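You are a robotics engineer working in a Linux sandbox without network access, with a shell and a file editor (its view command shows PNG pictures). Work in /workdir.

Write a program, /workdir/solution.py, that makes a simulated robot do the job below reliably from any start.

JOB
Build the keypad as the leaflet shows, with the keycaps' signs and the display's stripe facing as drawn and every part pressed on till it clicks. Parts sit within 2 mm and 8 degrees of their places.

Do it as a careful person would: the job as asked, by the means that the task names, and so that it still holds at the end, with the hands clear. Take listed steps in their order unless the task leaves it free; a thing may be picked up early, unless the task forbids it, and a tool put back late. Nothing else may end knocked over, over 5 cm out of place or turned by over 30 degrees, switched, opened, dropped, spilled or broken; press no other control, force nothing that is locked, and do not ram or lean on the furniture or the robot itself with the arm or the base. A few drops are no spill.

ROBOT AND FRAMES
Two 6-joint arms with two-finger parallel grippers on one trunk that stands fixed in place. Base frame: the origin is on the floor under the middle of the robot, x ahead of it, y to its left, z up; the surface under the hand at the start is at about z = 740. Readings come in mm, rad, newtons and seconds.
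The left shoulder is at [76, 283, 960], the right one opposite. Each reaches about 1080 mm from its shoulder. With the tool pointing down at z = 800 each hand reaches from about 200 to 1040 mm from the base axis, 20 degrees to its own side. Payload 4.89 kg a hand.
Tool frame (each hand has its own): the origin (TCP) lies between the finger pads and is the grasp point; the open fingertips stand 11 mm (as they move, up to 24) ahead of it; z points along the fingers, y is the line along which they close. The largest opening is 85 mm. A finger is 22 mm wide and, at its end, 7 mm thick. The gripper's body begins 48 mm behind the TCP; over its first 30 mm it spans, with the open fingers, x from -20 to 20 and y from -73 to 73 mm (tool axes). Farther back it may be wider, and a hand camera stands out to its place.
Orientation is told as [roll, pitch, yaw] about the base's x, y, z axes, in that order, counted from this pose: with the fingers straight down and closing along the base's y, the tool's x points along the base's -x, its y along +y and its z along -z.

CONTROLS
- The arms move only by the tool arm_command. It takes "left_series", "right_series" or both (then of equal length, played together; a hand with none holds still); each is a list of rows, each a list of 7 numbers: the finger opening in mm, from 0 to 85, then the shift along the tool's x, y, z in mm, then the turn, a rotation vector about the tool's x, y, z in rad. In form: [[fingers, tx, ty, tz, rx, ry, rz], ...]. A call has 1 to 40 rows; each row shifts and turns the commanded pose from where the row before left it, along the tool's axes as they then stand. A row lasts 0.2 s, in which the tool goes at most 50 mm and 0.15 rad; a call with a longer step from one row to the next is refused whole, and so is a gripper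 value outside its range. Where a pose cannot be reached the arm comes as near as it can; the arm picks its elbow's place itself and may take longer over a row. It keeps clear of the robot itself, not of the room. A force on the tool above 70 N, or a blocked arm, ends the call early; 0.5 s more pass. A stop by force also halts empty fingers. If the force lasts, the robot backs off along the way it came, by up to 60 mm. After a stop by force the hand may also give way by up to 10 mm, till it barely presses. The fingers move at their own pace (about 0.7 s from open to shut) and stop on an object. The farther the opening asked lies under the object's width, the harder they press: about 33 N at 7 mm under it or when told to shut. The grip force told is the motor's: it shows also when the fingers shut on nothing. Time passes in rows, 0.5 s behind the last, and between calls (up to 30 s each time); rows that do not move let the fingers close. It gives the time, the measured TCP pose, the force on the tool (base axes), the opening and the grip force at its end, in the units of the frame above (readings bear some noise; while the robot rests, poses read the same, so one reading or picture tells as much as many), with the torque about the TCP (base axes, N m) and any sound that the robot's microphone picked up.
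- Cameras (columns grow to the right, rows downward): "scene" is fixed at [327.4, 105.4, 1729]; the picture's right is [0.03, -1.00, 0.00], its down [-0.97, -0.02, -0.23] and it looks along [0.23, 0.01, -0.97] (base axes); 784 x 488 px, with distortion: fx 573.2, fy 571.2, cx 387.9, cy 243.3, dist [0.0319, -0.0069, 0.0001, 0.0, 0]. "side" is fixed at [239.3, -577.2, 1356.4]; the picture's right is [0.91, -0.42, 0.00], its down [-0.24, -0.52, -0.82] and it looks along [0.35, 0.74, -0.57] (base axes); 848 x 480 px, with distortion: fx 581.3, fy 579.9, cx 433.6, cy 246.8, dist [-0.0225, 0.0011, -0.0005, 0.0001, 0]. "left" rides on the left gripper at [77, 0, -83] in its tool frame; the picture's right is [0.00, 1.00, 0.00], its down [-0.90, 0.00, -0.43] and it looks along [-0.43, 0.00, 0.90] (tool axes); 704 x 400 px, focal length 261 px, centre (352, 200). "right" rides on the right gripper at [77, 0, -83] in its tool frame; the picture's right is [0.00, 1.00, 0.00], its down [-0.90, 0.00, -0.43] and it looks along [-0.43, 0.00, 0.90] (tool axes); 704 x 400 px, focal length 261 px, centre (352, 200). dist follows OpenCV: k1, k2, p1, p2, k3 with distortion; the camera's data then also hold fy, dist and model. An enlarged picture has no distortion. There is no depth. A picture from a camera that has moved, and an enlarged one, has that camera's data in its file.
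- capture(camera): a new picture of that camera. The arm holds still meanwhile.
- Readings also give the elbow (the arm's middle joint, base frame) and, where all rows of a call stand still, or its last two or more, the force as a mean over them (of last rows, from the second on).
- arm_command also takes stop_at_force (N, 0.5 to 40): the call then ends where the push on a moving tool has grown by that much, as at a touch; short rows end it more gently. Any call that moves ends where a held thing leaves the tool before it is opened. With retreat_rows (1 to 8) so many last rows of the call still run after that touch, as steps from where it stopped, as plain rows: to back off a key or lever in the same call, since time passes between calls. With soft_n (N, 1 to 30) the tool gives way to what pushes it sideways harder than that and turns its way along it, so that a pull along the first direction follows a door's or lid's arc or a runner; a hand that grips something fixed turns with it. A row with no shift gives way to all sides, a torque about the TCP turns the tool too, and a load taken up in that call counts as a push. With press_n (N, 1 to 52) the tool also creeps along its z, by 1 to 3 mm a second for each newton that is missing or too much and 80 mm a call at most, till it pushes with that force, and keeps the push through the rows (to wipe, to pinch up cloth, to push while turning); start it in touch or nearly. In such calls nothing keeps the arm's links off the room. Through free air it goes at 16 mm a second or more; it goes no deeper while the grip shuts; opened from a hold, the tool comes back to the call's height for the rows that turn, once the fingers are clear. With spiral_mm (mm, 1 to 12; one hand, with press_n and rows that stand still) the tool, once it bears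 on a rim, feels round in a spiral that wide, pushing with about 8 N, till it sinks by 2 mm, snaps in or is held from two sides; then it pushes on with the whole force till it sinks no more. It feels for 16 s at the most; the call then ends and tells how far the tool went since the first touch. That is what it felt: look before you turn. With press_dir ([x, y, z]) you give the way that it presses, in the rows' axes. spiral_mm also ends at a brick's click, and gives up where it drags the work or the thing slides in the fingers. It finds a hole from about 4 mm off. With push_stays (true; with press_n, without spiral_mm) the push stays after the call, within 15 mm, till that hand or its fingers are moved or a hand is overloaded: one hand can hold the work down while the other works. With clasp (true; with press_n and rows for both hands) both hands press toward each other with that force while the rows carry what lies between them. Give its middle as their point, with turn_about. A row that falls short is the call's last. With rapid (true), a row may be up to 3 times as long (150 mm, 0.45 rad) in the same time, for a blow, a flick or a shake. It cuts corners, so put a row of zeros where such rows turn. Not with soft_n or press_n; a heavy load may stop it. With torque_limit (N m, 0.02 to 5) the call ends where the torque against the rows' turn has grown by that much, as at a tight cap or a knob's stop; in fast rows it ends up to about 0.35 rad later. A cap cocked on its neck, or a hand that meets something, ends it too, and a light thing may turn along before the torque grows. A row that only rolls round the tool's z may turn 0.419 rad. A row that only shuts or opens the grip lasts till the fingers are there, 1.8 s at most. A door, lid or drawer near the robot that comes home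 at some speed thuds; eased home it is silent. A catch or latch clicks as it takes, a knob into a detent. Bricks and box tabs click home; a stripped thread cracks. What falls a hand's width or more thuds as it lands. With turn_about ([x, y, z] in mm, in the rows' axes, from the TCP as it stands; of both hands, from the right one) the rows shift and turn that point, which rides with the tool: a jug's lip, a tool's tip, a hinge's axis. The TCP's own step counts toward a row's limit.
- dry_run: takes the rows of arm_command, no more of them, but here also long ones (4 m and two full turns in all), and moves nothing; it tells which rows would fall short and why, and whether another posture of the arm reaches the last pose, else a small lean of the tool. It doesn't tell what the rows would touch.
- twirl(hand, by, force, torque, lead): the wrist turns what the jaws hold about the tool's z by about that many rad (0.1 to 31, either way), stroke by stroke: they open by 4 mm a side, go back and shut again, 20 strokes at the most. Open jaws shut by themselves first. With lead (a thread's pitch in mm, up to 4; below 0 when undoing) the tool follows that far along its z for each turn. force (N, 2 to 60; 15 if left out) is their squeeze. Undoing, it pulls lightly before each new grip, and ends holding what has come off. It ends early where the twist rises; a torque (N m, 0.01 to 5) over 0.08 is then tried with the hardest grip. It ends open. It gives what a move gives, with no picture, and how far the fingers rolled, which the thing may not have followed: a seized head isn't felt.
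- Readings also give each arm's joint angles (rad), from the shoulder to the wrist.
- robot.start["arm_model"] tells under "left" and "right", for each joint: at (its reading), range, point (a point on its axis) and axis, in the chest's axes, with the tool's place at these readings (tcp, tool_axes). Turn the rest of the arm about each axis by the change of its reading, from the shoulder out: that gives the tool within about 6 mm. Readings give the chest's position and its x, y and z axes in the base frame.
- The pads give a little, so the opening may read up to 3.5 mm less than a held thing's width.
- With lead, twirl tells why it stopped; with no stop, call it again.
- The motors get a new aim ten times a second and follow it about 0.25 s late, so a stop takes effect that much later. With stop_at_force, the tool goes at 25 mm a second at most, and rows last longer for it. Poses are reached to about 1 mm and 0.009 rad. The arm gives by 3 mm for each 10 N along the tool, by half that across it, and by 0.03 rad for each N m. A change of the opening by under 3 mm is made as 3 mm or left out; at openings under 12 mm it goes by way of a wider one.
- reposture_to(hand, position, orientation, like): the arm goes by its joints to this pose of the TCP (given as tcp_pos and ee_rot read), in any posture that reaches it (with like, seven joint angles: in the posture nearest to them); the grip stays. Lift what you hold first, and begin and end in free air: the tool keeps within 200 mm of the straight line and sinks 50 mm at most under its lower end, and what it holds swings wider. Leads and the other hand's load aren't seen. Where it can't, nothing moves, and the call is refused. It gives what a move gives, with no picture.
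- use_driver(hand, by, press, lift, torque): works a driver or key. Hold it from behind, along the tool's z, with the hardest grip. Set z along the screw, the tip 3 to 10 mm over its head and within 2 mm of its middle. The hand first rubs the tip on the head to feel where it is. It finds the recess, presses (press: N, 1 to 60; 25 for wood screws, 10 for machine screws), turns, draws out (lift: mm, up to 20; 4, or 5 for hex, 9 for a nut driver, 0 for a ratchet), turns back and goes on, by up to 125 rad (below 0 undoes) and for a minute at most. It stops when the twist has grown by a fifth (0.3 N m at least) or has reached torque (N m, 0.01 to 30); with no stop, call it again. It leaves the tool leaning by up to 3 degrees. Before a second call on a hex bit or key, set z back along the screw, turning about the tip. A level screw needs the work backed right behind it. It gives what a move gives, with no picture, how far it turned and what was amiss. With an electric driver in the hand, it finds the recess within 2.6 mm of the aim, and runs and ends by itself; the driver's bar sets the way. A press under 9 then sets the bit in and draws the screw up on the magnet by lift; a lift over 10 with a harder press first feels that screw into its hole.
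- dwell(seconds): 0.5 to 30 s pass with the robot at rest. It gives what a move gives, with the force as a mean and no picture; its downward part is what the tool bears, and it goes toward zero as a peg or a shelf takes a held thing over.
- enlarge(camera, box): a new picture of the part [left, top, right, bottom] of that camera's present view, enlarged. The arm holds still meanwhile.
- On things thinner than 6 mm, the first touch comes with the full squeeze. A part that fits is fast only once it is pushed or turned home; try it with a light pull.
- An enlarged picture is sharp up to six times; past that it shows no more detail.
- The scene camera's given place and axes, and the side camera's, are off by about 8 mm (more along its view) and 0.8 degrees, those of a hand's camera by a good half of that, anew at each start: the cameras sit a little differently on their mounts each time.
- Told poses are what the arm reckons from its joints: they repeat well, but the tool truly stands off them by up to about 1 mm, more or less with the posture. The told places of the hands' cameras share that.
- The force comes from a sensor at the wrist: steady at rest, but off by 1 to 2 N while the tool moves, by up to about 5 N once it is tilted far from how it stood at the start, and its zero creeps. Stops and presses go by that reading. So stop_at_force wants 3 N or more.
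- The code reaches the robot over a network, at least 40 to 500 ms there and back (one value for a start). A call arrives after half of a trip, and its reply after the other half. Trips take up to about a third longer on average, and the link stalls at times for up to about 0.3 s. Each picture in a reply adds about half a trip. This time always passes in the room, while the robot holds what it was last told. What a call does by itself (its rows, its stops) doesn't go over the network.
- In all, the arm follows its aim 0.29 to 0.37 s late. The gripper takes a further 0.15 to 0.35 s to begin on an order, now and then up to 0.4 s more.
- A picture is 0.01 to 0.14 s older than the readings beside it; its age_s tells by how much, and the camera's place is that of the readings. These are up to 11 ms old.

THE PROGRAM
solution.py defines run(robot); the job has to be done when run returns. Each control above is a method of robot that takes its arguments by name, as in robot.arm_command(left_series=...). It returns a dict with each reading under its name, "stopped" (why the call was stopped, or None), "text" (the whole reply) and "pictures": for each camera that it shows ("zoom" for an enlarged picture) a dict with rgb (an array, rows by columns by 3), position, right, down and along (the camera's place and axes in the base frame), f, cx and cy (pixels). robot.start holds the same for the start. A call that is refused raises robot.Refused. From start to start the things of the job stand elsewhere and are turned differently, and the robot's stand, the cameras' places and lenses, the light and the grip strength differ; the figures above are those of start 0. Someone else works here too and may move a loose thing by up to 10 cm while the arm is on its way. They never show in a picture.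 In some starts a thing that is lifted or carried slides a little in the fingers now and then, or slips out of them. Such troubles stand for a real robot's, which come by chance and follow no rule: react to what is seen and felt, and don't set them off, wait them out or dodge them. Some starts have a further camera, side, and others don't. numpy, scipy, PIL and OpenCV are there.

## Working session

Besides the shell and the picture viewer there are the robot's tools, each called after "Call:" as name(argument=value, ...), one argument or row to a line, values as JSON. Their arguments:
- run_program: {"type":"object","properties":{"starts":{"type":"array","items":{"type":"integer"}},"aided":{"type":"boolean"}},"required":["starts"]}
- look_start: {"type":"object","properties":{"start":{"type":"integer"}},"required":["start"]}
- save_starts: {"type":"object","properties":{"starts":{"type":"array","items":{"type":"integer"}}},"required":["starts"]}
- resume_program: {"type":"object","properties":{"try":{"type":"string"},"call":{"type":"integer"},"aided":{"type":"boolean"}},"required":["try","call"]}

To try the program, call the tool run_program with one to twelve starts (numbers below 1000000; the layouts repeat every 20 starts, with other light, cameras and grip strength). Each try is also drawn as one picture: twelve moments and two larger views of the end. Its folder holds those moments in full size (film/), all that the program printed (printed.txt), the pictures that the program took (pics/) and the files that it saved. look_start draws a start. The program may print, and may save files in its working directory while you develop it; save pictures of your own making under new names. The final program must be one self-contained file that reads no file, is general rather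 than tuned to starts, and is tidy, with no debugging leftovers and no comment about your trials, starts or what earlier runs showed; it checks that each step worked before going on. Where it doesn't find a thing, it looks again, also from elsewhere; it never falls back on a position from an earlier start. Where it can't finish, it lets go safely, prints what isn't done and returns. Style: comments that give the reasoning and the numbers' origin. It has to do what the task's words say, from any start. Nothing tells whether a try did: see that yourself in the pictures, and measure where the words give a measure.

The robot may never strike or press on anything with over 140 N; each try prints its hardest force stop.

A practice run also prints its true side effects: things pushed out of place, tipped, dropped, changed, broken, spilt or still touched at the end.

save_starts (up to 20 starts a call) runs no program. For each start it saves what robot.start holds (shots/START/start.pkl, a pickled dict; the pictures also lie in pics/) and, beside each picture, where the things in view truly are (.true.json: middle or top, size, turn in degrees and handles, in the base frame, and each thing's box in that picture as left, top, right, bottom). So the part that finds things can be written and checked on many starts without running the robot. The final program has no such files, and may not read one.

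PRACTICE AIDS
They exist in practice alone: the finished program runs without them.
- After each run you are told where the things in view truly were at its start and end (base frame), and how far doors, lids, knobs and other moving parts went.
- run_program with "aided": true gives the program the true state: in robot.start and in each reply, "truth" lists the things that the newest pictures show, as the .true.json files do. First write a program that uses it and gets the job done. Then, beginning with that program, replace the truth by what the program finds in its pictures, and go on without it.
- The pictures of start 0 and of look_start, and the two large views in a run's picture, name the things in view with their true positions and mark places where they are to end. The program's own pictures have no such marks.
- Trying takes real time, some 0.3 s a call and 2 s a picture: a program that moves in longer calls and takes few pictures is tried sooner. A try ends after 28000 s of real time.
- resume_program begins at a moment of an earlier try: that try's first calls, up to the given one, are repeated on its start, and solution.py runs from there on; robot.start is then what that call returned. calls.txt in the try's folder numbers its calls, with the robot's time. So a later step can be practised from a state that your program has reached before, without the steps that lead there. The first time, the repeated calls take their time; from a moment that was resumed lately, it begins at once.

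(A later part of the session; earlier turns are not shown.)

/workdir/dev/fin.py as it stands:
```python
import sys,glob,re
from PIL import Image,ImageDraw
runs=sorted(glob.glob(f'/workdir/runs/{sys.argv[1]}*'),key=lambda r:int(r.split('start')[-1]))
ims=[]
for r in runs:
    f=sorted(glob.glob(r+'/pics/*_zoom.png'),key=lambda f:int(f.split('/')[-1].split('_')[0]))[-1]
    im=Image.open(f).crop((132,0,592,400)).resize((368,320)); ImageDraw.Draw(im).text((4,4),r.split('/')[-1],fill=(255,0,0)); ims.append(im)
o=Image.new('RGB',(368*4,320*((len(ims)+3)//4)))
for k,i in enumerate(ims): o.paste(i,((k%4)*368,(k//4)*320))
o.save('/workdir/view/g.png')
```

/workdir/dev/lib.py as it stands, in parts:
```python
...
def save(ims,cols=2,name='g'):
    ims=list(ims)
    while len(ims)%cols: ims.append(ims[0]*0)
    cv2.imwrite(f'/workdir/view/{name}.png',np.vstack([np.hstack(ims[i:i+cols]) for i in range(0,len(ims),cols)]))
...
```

Call:
run_program(
  starts=[200,201,202,203,204,205,206,207,208,209],
)

```text
start 200: the program ran to its end; ended at 622 s after 511 calls; force stops 0; side effects: none; picture: runs/035_start200/film.png
truly, at the start (base frame, mm): keypad case middle [516.0, -12.0, 756.0], turned 179.0 degrees; key switch middle [546.0, 353.0, 748.0], turned 155.0 degrees; key switch middle [575.0, 97.0, 748.0], turned -66.0 degrees; key switch middle [509.0, 254.0, 748.0], turned 119.0 degrees; key switch middle [733.0, 48.0, 748.0], turned -95.0 degrees; key switch middle [645.0, 86.0, 748.0], turned 75.0 degrees; key switch middle [479.0, 77.0, 748.0], turned -161.0 degrees; key switch middle [719.0, -49.0, 748.0], turned 6.0 degrees; key switch middle [525.0, 181.0, 748.0], turned 65.0 degrees; red keycap middle [722.0, -108.0, 745.0], turned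 -48.0 degrees; yellow keycap middle [769.0, -149.0, 745.0], turned 36.0 degrees; white keycap middle [719.0, 199.0, 745.0], turned -30.0 degrees; purple keycap middle [690.0, 91.0, 745.0], turned -5.0 degrees; blue keycap middle [672.0, -116.0, 745.0], turned -5.0 degrees; orange keycap middle [603.0, -141.0, 745.0], turned 50.0 degrees; green keycap middle [566.0, -211.0, 745.0], turned -14.0 degrees
truly, at the end (base frame, mm): keypad case middle [515.0, -12.0, 756.0], turned 179.0 degrees; key switch middle [475.0, 25.0, 763.0], turned 180.0 degrees; key switch middle [475.0, -3.0, 763.0], turned -90.0 degrees; key switch middle [502.0, 24.0, 763.0], turned 89.0 degrees; key switch middle [529.0, -4.0, 763.0], turned -89.0 degrees; key switch middle [556.0, 24.0, 763.0], turned 90.0 degrees; key switch middle [502.0, -4.0, 763.0], turned -91.0 degrees; key switch middle [556.0, -4.0, 763.0], turned -1.0 degrees; key switch middle [529.0, 24.0, 763.0], turned 89.0 degrees; red keycap middle [556.0, -4.0, 771.0], turned -91.0 degrees; yellow keycap middle [529.0, -4.0, 771.0], turned 180.0 degrees; white keycap middle [502.0, -4.0, 771.0], turned -1.0 degrees; purple keycap middle [475.0, -3.0, 771.0], turned -1.0 degrees; blue keycap middle [556.0, 24.0, 771.0], turned 179.0 degrees; orange keycap middle [529.0, 24.0, 771.0], turned -180.0 degrees; green keycap middle [502.0, 24.0, 771.0], turned 180.0 degrees
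The keypad is built.

start 201: the program ran to its end; ended at 684 s after 508 calls; force stops 0; side effects: none; picture: runs/035_start201/film.png
truly, at the start (base frame, mm): keypad case middle [543.0, 113.0, 756.0], turned -88.0 degrees; key switch middle [596.0, 391.0, 748.0], turned -116.0 degrees; key switch middle [436.0, 10.0, 748.0], turned -151.0 degrees; key switch middle [451.0, 248.0, 748.0], turned 124.0 degrees; key switch middle [634.0, 5.0, 748.0], turned 78.0 degrees; key switch middle [393.0, 185.0, 748.0], turned -141.0 degrees; key switch middle [594.0, 219.0, 748.0], turned 56.0 degrees; key switch middle [544.0, -60.0, 748.0], turned 162.0 degrees; key switch middle [649.0, -77.0, 748.0], turned 20.0 degrees; red keycap middle [661.0, -129.0, 745.0], turned -121.0 degrees; yellow keycap middle [740.0, -116.0, 745.0], turned -31.0 degrees; white keycap middle [676.0, 282.0, 745.0], turned -15.0 degrees; purple keycap middle [687.0, 98.0, 745.0], turned 126.0 degrees; blue keycap middle [375.0, -65.0, 745.0], turned 125.0 degrees; orange keycap middle [336.0, 56.0, 745.0], turned 133.0 degrees; green keycap middle [569.0, 2.0, 745.0], turned 176.0 degrees
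truly, at the end (base frame, mm): keypad case middle [542.0, 113.0, 756.0], turned -88.0 degrees; key switch middle [507.0, 71.0, 763.0], turned -178.0 degrees; key switch middle [533.0, 126.0, 763.0], turned -88.0 degrees; key switch middle [505.0, 125.0, 763.0], turned 2.0 degrees; key switch middle [533.0, 153.0, 763.0], turned -178.0 degrees; key switch middle [506.0, 98.0, 763.0], turned -177.0 degrees; key switch middle [505.0, 152.0, 763.0], turned 1.0 degrees; key switch middle [534.0, 99.0, 763.0], turned -88.0 degrees; key switch middle [535.0, 72.0, 763.0], turned 93.0 degrees; red keycap middle [533.0, 153.0, 771.0], turned -88.0 degrees; yellow keycap middle [533.0, 126.0, 771.0], turned -88.0 degrees; white keycap middle [534.0, 99.0, 771.0], turned -88.0 degrees; purple keycap middle [535.0, 72.0, 771.0], turned 92.0 degrees; blue keycap middle [505.0, 152.0, 771.0], turned -89.0 degrees; orange keycap middle [505.0, 125.0, 771.0], turned -88.0 degrees; green keycap middle [506.0, 98.0, 771.0], turned -88.0 degrees
The keypad is built.

start 202: the program ran to its end; ended at 660 s after 502 calls; force stops 0; side effects: none; picture: runs/035_start202/film.png
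truly, at the start (base frame, mm): keypad case middle [539.0, 189.0, 756.0], turned -74.0 degrees; key switch middle [724.0, 5.0, 748.0], turned -13.0 degrees; key switch middle [599.0, 41.0, 748.0], turned -10.0 degrees; key switch middle [748.0, 138.0, 748.0], turned 118.0 degrees; key switch middle [524.0, -68.0, 748.0], turned -50.0 degrees; key switch middle [783.0, -147.0, 748.0], turned -72.0 degrees; key switch middle [645.0, -163.0, 748.0], turned 86.0 degrees; key switch middle [761.0, 47.0, 748.0], turned 128.0 degrees; key switch middle [720.0, 190.0, 748.0], turned 167.0 degrees; red keycap middle [653.0, -129.0, 745.0], turned -82.0 degrees; yellow keycap middle [654.0, -321.0, 745.0], turned 104.0 degrees; white keycap middle [637.0, -269.0, 745.0], turned -93.0 degrees; purple keycap middle [680.0, -82.0, 745.0], turned -69.0 degrees; blue keycap middle [563.0, -45.0, 745.0], turned 31.0 degrees; orange keycap middle [852.0, -185.0, 745.0], turned 170.0 degrees; green keycap middle [787.0, -60.0, 745.0], turned -104.0 degrees
truly, at the end (base frame, mm): keypad case middle [538.0, 189.0, 756.0], turned -74.0 degrees; key switch middle [534.0, 174.0, 763.0], turned 105.0 degrees; key switch middle [520.0, 226.0, 763.0], turned 106.0 degrees; key switch middle [514.0, 140.0, 763.0], turned 15.0 degrees; key switch middle [527.0, 200.0, 763.0], turned 16.0 degrees; key switch middle [500.0, 192.0, 763.0], turned 16.0 degrees; key switch middle [493.0, 218.0, 763.0], turned 106.0 degrees; key switch middle [541.0, 148.0, 763.0], turned -164.0 degrees; key switch middle [507.0, 166.0, 763.0], turned 106.0 degrees; red keycap middle [520.0, 226.0, 771.0], turned 16.0 degrees; yellow keycap middle [527.0, 200.0, 771.0], turned -74.0 degrees; white keycap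 middle [534.0, 174.0, 771.0], turned 16.0 degrees; purple keycap middle [541.0, 148.0, 771.0], turned 106.0 degrees; blue keycap middle [493.0, 218.0, 771.0], turned -75.0 degrees; orange keycap middle [500.0, 192.0, 771.0], turned -74.0 degrees; green keycap middle [507.0, 166.0, 771.0], turned -74.0 degrees
The keypad is built.

start 203: the program ran to its end; ended at 759 s after 505 calls; force stops 0; side effects: none; picture: runs/035_start203/film.png
truly, at the start (base frame, mm): keypad case middle [596.0, -100.0, 756.0], turned 70.0 degrees; key switch middle [679.0, 121.0, 748.0], turned 179.0 degrees; key switch middle [635.0, 132.0, 748.0], turned 111.0 degrees; key switch middle [749.0, 75.0, 748.0], turned 83.0 degrees; key switch middle [661.0, 169.0, 748.0], turned 88.0 degrees; key switch middle [674.0, 244.0, 748.0], turned -39.0 degrees; key switch middle [525.0, 23.0, 748.0], turned -94.0 degrees; key switch middle [482.0, 46.0, 748.0], turned -100.0 degrees; key switch middle [545.0, 193.0, 748.0], turned -85.0 degrees; red keycap middle [723.0, -123.0, 745.0], turned 168.0 degrees; yellow keycap middle [453.0, -142.0, 745.0], turned -95.0 degrees; white keycap middle [601.0, -332.0, 745.0], turned -33.0 degrees; purple keycap middle [783.0, -190.0, 745.0], turned -93.0 degrees; blue keycap middle [512.0, 111.0, 745.0], turned 129.0 degrees; orange keycap middle [523.0, -262.0, 745.0], turned 3.0 degrees; green keycap middle [393.0, -97.0, 745.0], turned -141.0 degrees
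truly, at the end (base frame, mm): keypad case middle [596.0, -100.0, 756.0], turned 70.0 degrees; key switch middle [616.0, -150.0, 763.0], turned 70.0 degrees; key switch middle [617.0, -65.0, 763.0], turned -20.0 degrees; key switch middle [608.0, -90.0, 763.0], turned -21.0 degrees; key switch middle [625.0, -125.0, 763.0], turned -21.0 degrees; key switch middle [644.0, -74.0, 763.0], turned -110.0 degrees; key switch middle [589.0, -141.0, 763.0], turned -21.0 degrees; key switch middle [634.0, -100.0, 763.0], turned 159.0 degrees; red keycap middle [589.0, -141.0, 771.0], turned -110.0 degrees; yellow keycap middle [599.0, -115.0, 771.0], turned 70.0 degrees; white keycap middle [608.0, -90.0, 771.0], turned 70.0 degrees; purple keycap middle [617.0, -65.0, 771.0], turned -110.0 degrees; blue keycap middle [616.0, -150.0, 771.0], turned 69.0 degrees; orange keycap middle [625.0, -125.0, 771.0], turned 70.0 degrees; green keycap middle [634.0, -100.0, 771.0], turned 70.0 degrees; black keycap middle [644.0, -74.0, 771.0], turned 160.0 degrees
The keypad is built.

start 204: the program ran to its end; ended at 625 s after 529 calls; force stops 0; side effects: none; picture: runs/035_start204/film.png
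truly, at the start (base frame, mm): keypad case middle [534.0, 0.0, 756.0], turned -83.0 degrees; key switch middle [629.0, 146.0, 748.0], turned -105.0 degrees; key switch middle [406.0, 178.0, 748.0], turned 170.0 degrees; key switch middle [664.0, 231.0, 748.0], turned 91.0 degrees; key switch middle [388.0, -25.0, 748.0], turned -153.0 degrees; key switch middle [625.0, 341.0, 748.0], turned 117.0 degrees; key switch middle [653.0, 11.0, 748.0], turned -6.0 degrees; key switch middle [403.0, 97.0, 748.0], turned 162.0 degrees; key switch middle [661.0, 94.0, 748.0], turned -18.0 degrees; red keycap middle [659.0, -68.0, 745.0], turned 157.0 degrees; yellow keycap middle [564.0, -239.0, 745.0], turned 154.0 degrees; white keycap middle [520.0, -198.0, 745.0], turned -39.0 degrees; purple keycap middle [600.0, -138.0, 745.0], turned -91.0 degrees; blue keycap middle [455.0, -115.0, 745.0], turned -58.0 degrees; orange keycap middle [549.0, -321.0, 745.0], turned -93.0 degrees; green keycap middle [607.0, -299.0, 745.0], turned -52.0 degrees
truly, at the end (base frame, mm): keypad case middle [534.0, 0.0, 756.0], turned -83.0 degrees; key switch middle [493.0, 36.0, 763.0], turned -173.0 degrees; key switch middle [497.0, 9.0, 763.0], turned 97.0 degrees; key switch middle [500.0, -17.0, 763.0], turned 7.0 degrees; key switch middle [524.0, 13.0, 763.0], turned -83.0 degrees; key switch middle [503.0, -44.0, 763.0], turned 7.0 degrees; key switch middle [521.0, 39.0, 763.0], turned 97.0 degrees; key switch middle [531.0, -41.0, 763.0], turned 96.0 degrees; key switch middle [528.0, -14.0, 763.0], turned -84.0 degrees; red keycap middle [521.0, 39.0, 771.0], turned -84.0 degrees; yellow keycap middle [524.0, 13.0, 771.0], turned -83.0 degrees; white keycap middle [528.0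, -14.0, 771.0], turned 6.0 degrees; purple keycap middle [531.0, -41.0, 771.0], turned -83.0 degrees; blue keycap middle [493.0, 36.0, 771.0], turned -83.0 degrees; orange keycap middle [497.0, 9.0, 771.0], turned -83.0 degrees; green keycap middle [500.0, -17.0, 771.0], turned -83.0 degrees
A part has slipped out of the left hand; it will be looked for.
The keypad is built.

start 205: the program ran to its end; ended at 631 s after 509 calls; force stops 0; side effects: none; picture: runs/035_start205/film.png
truly, at the start (base frame, mm): keypad case middle [551.0, 5.0, 756.0], turned -173.0 degrees; key switch middle [474.0, -103.0, 748.0], turned -65.0 degrees; key switch middle [629.0, 105.0, 748.0], turned 13.0 degrees; key switch middle [473.0, 289.0, 748.0], turned -128.0 degrees; key switch middle [653.0, -168.0, 748.0], turned 87.0 degrees; key switch middle [652.0, 141.0, 748.0], turned 92.0 degrees; key switch middle [384.0, 145.0, 748.0], turned 17.0 degrees; key switch middle [631.0, -99.0, 748.0], turned 47.0 degrees; key switch middle [531.0, 234.0, 748.0], turned -17.0 degrees; red keycap middle [703.0, -139.0, 745.0], turned -55.0 degrees; yellow keycap middle [505.0, -293.0, 745.0], turned -166.0 degrees; white keycap middle [678.0, -81.0, 745.0], turned -9.0 degrees; purple keycap middle [448.0, -260.0, 745.0], turned -142.0 degrees; blue keycap middle [511.0, -237.0, 745.0], turned -58.0 degrees; orange keycap middle [693.0, 187.0, 745.0], turned 23.0 degrees; green keycap middle [572.0, -432.0, 745.0], turned -90.0 degrees
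truly, at the end (base frame, mm): keypad case middle [551.0, 5.0, 756.0], turned -173.0 degrees; key switch middle [563.0, 14.0, 763.0], turned -83.0 degrees; key switch middle [510.0, 8.0, 763.0], turned 7.0 degrees; key switch middle [506.0, 36.0, 763.0], turned -83.0 degrees; key switch middle [536.0, 11.0, 763.0], turned 96.0 degrees; key switch middle [587.0, 45.0, 763.0], turned 96.0 degrees; key switch middle [560.0, 42.0, 763.0], turned 7.0 degrees; key switch middle [590.0, 17.0, 763.0], turned 7.0 degrees; key switch middle [533.0, 39.0, 763.0], turned 7.0 degrees; red keycap middle [590.0, 17.0, 771.0], turned -84.0 degrees; yellow keycap middle [563.0, 14.0, 771.0], turned -173.0 degrees; white keycap middle [536.0, 11.0, 771.0], turned 6.0 degrees; purple keycap middle [510.0, 8.0, 771.0], turned -174.0 degrees; blue keycap middle [587.0, 45.0, 771.0], turned -173.0 degrees; orange keycap middle [560.0, 42.0, 771.0], turned -173.0 degrees; green keycap middle [533.0, 39.0, 771.0], turned -174.0 degrees
The keypad is built.

start 206: the program ran to its end; ended at 664 s after 491 calls; force stops 0; side effects: none; picture: runs/035_start206/film.png
truly, at the start (base frame, mm): keypad case middle [531.0, -76.0, 756.0], turned -64.0 degrees; key switch middle [728.0, -246.0, 748.0], turned -175.0 degrees; key switch middle [633.0, 218.0, 748.0], turned -76.0 degrees; key switch middle [698.0, 7.0, 748.0], turned 127.0 degrees; key switch middle [527.0, 247.0, 748.0], turned -153.0 degrees; key switch middle [799.0, 51.0, 748.0], turned -94.0 degrees; key switch middle [522.0, 73.0, 748.0], turned 97.0 degrees; key switch middle [780.0, 91.0, 748.0], turned -180.0 degrees; key switch middle [642.0, 45.0, 748.0], turned 154.0 degrees; red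 keycap middle [479.0, -187.0, 745.0], turned 94.0 degrees; yellow keycap middle [674.0, -221.0, 745.0], turned 82.0 degrees; white keycap middle [601.0, -268.0, 745.0], turned -138.0 degrees; purple keycap middle [690.0, -44.0, 745.0], turned -91.0 degrees; blue keycap middle [751.0, -204.0, 745.0], turned 29.0 degrees; orange keycap middle [657.0, -10.0, 745.0], turned 87.0 degrees; green keycap middle [768.0, -130.0, 745.0], turned -106.0 degrees
truly, at the end (base frame, mm): keypad case middle [530.0, -76.0, 756.0], turned -64.0 degrees; key switch middle [529.0, -92.0, 763.0], turned 115.0 degrees; key switch middle [504.0, -104.0, 763.0], turned -154.0 degrees; key switch middle [517.0, -68.0, 763.0], turned -154.0 degrees; key switch middle [515.0, -128.0, 763.0], turned 116.0 degrees; key switch middle [541.0, -116.0, 763.0], turned -154.0 degrees; key switch middle [480.0, -56.0, 763.0], turned 27.0 degrees; key switch middle [492.0, -80.0, 763.0], turned 116.0 degrees; key switch middle [505.0, -43.0, 763.0], turned -155.0 degrees; red keycap middle [505.0, -43.0, 771.0], turned -155.0 degrees; yellow keycap middle [517.0, -68.0, 771.0], turned -64.0 degrees; white keycap middle [529.0, -92.0, 771.0], turned 116.0 degrees; purple keycap middle [541.0, -116.0, 771.0], turned 115.0 degrees; blue keycap middle [480.0, -56.0, 771.0], turned -64.0 degrees; orange keycap middle [492.0, -80.0, 771.0], turned -64.0 degrees; green keycap middle [504.0, -104.0, 771.0], turned -64.0 degrees
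The keypad is built.

start 207: the program ran to its end; ended at 704 s after 504 calls; force stops 0; side effects: none; picture: runs/035_start207/film.png
truly, at the start (base frame, mm): keypad case middle [336.0, 172.0, 756.0], turned 168.0 degrees; key switch middle [594.0, 66.0, 748.0], turned -161.0 degrees; key switch middle [660.0, 325.0, 748.0], turned 34.0 degrees; key switch middle [644.0, 187.0, 748.0], turned -104.0 degrees; key switch middle [586.0, 185.0, 748.0], turned 132.0 degrees; key switch middle [599.0, 126.0, 748.0], turned 141.0 degrees; key switch middle [547.0, 271.0, 748.0], turned -121.0 degrees; key switch middle [678.0, 111.0, 748.0], turned 122.0 degrees; key switch middle [518.0, -176.0, 748.0], turned -86.0 degrees; red keycap middle [531.0, -301.0, 745.0], turned 14.0 degrees; yellow keycap middle [545.0, -74.0, 745.0], turned 75.0 degrees; white keycap middle [556.0, -139.0, 745.0], turned 67.0 degrees; purple keycap middle [639.0, -19.0, 745.0], turned 76.0 degrees; blue keycap middle [694.0, -71.0, 745.0], turned 58.0 degrees; orange keycap middle [627.0, -56.0, 745.0], turned 102.0 degrees; green keycap middle [706.0, -293.0, 745.0], turned 122.0 degrees
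truly, at the end (base frame, mm): keypad case middle [334.0, 172.0, 756.0], turned 168.0 degrees; key switch middle [381.0, 199.0, 763.0], turned 168.0 degrees; key switch middle [302.0, 215.0, 763.0], turned -11.0 degrees; key switch middle [355.0, 204.0, 763.0], turned -102.0 degrees; key switch middle [323.0, 182.0, 763.0], turned 168.0 degrees; key switch middle [296.0, 188.0, 763.0], turned 168.0 degrees; key switch middle [349.0, 177.0, 763.0], turned -102.0 degrees; key switch middle [328.0, 210.0, 763.0], turned 168.0 degrees; key switch middle [375.0, 171.0, 763.0], turned -101.0 degrees; red keycap middle [375.0, 171.0, 771.0], turned -12.0 degrees; yellow keycap middle [349.0, 177.0, 771.0], turned 168.0 degrees; white keycap middle [323.0, 182.0, 771.0], turned 79.0 degrees; purple keycap middle [296.0, 188.0, 771.0], turned -12.0 degrees; blue keycap middle [381.0, 199.0, 771.0], turned 168.0 degrees; orange keycap middle [355.0, 204.0, 771.0], turned 168.0 degrees; green keycap middle [328.0, 210.0, 771.0], turned 168.0 degrees
The keypad is built.

start 208: the program ran to its end; ended at 753 s after 495 calls; force stops 0; side effects: none; picture: runs/035_start208/film.png
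truly, at the start (base frame, mm): keypad case middle [710.0, -92.0, 756.0], turned 164.0 degrees; key switch middle [660.0, 77.0, 748.0], turned -75.0 degrees; key switch middle [756.0, 157.0, 748.0], turned 22.0 degrees; key switch middle [592.0, 29.0, 748.0], turned -86.0 degrees; key switch middle [616.0, -199.0, 748.0], turned 105.0 degrees; key switch middle [694.0, 38.0, 748.0], turned -100.0 degrees; key switch middle [615.0, 71.0, 748.0], turned 110.0 degrees; key switch middle [746.0, 63.0, 748.0], turned 150.0 degrees; key switch middle [733.0, 100.0, 748.0], turned -93.0 degrees; red keycap middle [727.0, -305.0, 745.0], turned -175.0 degrees; yellow keycap middle [698.0, -238.0, 745.0], turned -147.0 degrees; white keycap middle [659.0, -193.0, 745.0], turned 29.0 degrees; purple keycap middle [615.0, -241.0, 745.0], turned 177.0 degrees; blue keycap middle [552.0, -67.0, 745.0], turned -53.0 degrees; orange keycap middle [547.0, -111.0, 745.0], turned -16.0 degrees; green keycap middle [466.0, -296.0, 745.0], turned 15.0 degrees
truly, at the end (base frame, mm): keypad case middle [709.0, -92.0, 756.0], turned 164.0 degrees; key switch middle [758.0, -68.0, 763.0], turned -106.0 degrees; key switch middle [680.0, -46.0, 763.0], turned -16.0 degrees; key switch middle [698.0, -80.0, 763.0], turned -106.0 degrees; key switch middle [724.0, -88.0, 763.0], turned 164.0 degrees; key switch middle [750.0, -95.0, 763.0], turned -107.0 degrees; key switch middle [732.0, -61.0, 763.0], turned 74.0 degrees; key switch middle [672.0, -73.0, 763.0], turned 164.0 degrees; key switch middle [706.0, -53.0, 763.0], turned -105.0 degrees; red keycap middle [750.0, -95.0, 771.0], turned 164.0 degrees; yellow keycap middle [724.0, -88.0, 771.0], turned 164.0 degrees; white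 keycap middle [698.0, -80.0, 771.0], turned -16.0 degrees; purple keycap middle [672.0, -73.0, 771.0], turned 164.0 degrees; blue keycap middle [758.0, -68.0, 771.0], turned 164.0 degrees; orange keycap middle [732.0, -61.0, 771.0], turned 164.0 degrees; green keycap middle [706.0, -53.0, 771.0], turned 165.0 degrees
The keypad is built.

start 209: the program ran to its end; ended at 594 s after 490 calls; force stops 0; side effects: none; picture: runs/035_start209/film.png
truly, at the start (base frame, mm): keypad case middle [465.0, 39.0, 756.0], turned -46.0 degrees; key switch middle [437.0, 242.0, 748.0], turned 141.0 degrees; key switch middle [645.0, 160.0, 748.0], turned -53.0 degrees; key switch middle [534.0, 380.0, 748.0], turned 35.0 degrees; key switch middle [657.0, 120.0, 748.0], turned -51.0 degrees; key switch middle [643.0, 3.0, 748.0], turned -88.0 degrees; key switch middle [732.0, 313.0, 748.0], turned 12.0 degrees; key switch middle [490.0, 236.0, 748.0], turned -96.0 degrees; key switch middle [703.0, 108.0, 748.0], turned -136.0 degrees; red keycap middle [647.0, 40.0, 745.0], turned 101.0 degrees; yellow keycap middle [611.0, -112.0, 745.0], turned 168.0 degrees; white keycap middle [581.0, 55.0, 745.0], turned 45.0 degrees; purple keycap middle [563.0, -267.0, 745.0], turned 67.0 degrees; blue keycap middle [667.0, -45.0, 745.0], turned 59.0 degrees; orange keycap middle [691.0, 290.0, 745.0], turned 10.0 degrees; green keycap middle [743.0, -12.0, 745.0], turned 116.0 degrees
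truly, at the end (base frame, mm): keypad case middle [380.0, 6.0, 756.0], turned -48.0 degrees; key switch middle [365.0, 11.0, 763.0], turned 132.0 degrees; key switch middle [326.0, 12.0, 763.0], turned -48.0 degrees; key switch middle [363.0, -28.0, 763.0], turned -48.0 degrees; key switch middle [401.0, -29.0, 763.0], turned -48.0 degrees; key switch middle [347.0, 31.0, 763.0], turned -48.0 degrees; key switch middle [381.0, -48.0, 763.0], turned -48.0 degrees; key switch middle [383.0, -9.0, 763.0], turned -138.0 degrees; key switch middle [345.0, -8.0, 763.0], turned -138.0 degrees; red keycap middle [347.0, 31.0, 771.0], turned 42.0 degrees; yellow keycap middle [365.0, 11.0, 771.0], turned -48.0 degrees; white keycap middle [383.0, -9.0, 771.0], turned -48.0 degrees; purple keycap middle [401.0, -29.0, 771.0], turned -48.0 degrees; blue keycap middle [326.0, 12.0, 771.0], turned -48.0 degrees; orange keycap middle [345.0, -8.0, 771.0], turned -48.0 degrees; green keycap middle [363.0, -28.0, 771.0], turned -48.0 degrees
The keypad is built.
```

```bash
cd /workdir && python3 dev/fin.py 035_; ls runs/035_start209; head -40 runs/035_start209/calls.txt | cut -c1-150
```

```text
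calls.txt
film
film.png
pics
printed.txt
solution.py
1 1.4 s arm_command
2 1.4 s enlarge
3 2.9 s arm_command
4 2.9 s enlarge
5 4.9 s arm_command
6 4.9 s enlarge
7 6.9 s arm_command
8 7.0 s enlarge
9 9.1 s arm_command
10 11.0 s arm_command
11 11.0 s enlarge
12 13.7 s arm_command
13 13.9 s enlarge
14 16.5 s arm_command
15 16.6 s enlarge
16 19.2 s arm_command
17 19.3 s enlarge
18 23.2 s arm_command
19 28.4 s arm_command
20 29.4 s arm_command
21 29.4 s enlarge
22 32.2 s arm_command
23 35.3 s arm_command
24 35.3 s enlarge
25 37.9 s arm_command
26 38.0 s enlarge
27 40.6 s arm_command
28 40.7 s enlarge
29 42.3 s arm_command
30 42.4 s enlarge
31 44.0 s arm_command
32 44.1 s enlarge
33 46.7 s arm_command
34 46.8 s enlarge
35 49.4 s arm_command
36 49.4 s enlarge
37 52.0 s arm_command
38 52.1 s enlarge
39 56.0 s arm_command
40 61.0 s arm_command
```

View /workdir/view/g.png

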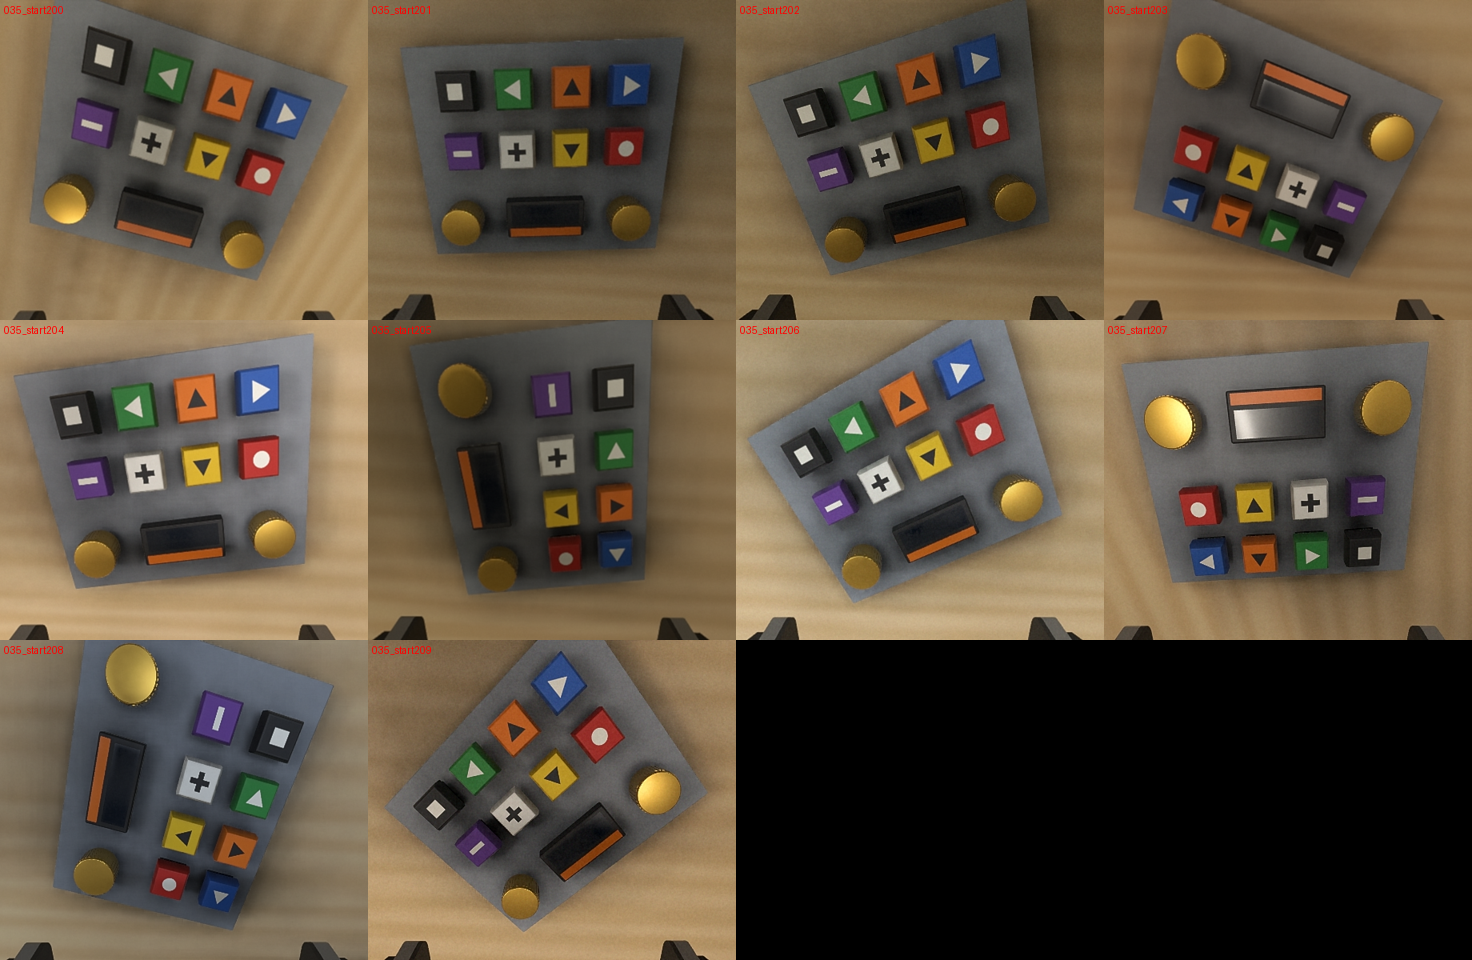

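View /workdir/runs/035_start209/film.png

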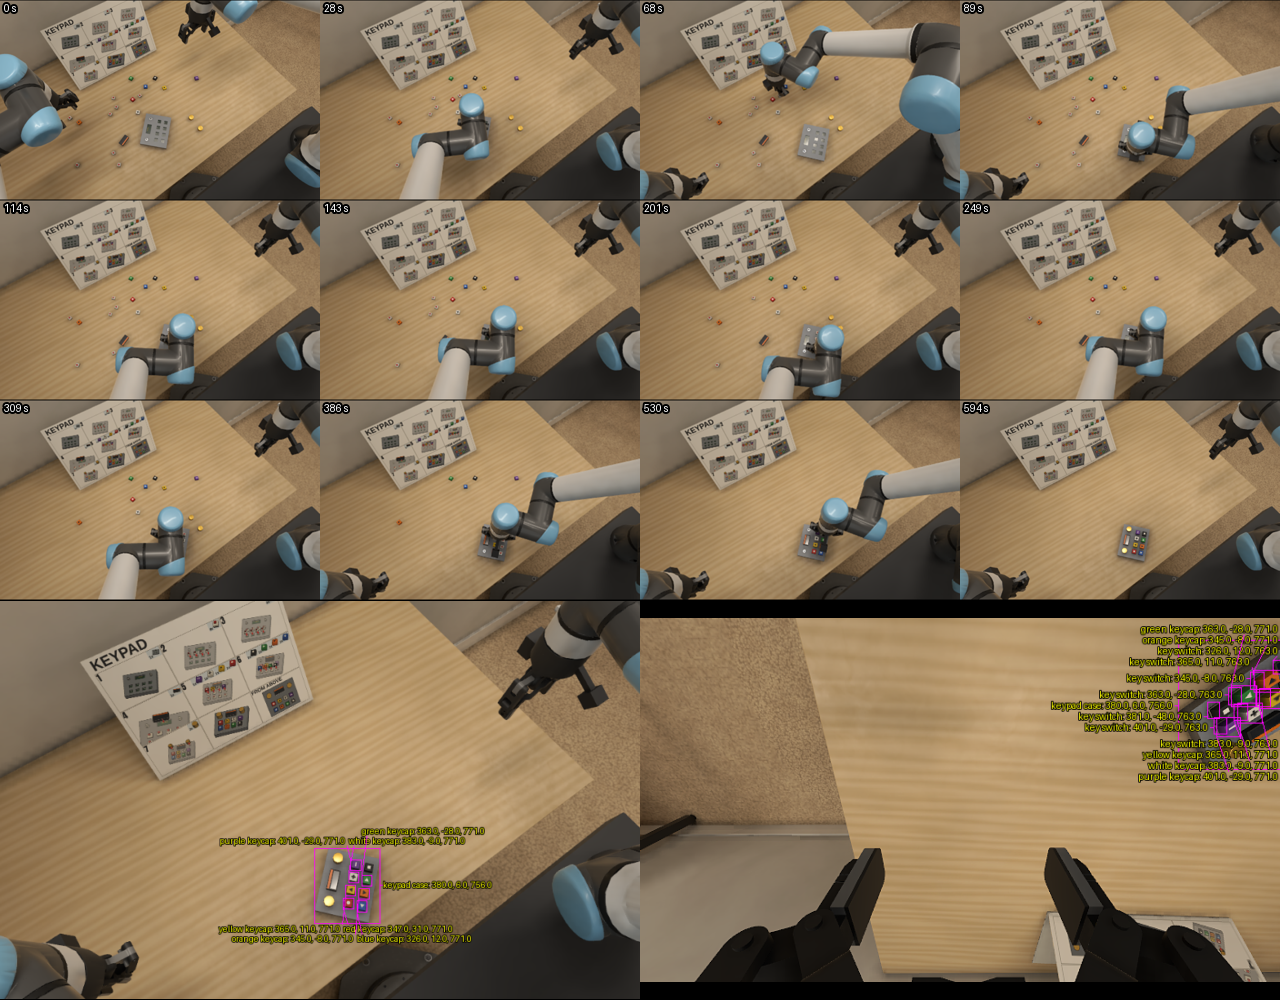

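```bash
cd /workdir && ls runs/035_start209/pics | grep zoom.png | head -16; python3 - <<'E'
import glob
from PIL import Image,ImageDraw
fs=sorted(glob.glob('/workdir/runs/035_start209/pics/*_zoom.png'),key=lambda f:int(f.split('/')[-1].split('_')[0]))[4:13]
o=Image.new('RGB',(469*3,266*3))
for k,f in enumerate(fs):
    im=Image.open(f).resize((469,266)); ImageDraw.Draw(im).text((4,4),f.split('/')[-1],fill=(255,0,0)); o.paste(im,((k%3)*469,(k//3)*266))
o.save('/workdir/view/g.png')
E
for r in runs/*_start9 runs/*_start29 runs/*_start109; do echo $r; done 2>/dev/null
```

```text
002_zoom.png
004_zoom.png
006_zoom.png
009_zoom.png
012_zoom.png
015_zoom.png
017_zoom.png
020_zoom.png
025_zoom.png
029_zoom.png
031_zoom.png
034_zoom.png
036_zoom.png
038_zoom.png
041_zoom.png
043_zoom.png
runs/002_start9
runs/017_start9
runs/018_start9
runs/024_start9
runs/006_start29
runs/028_start109
```

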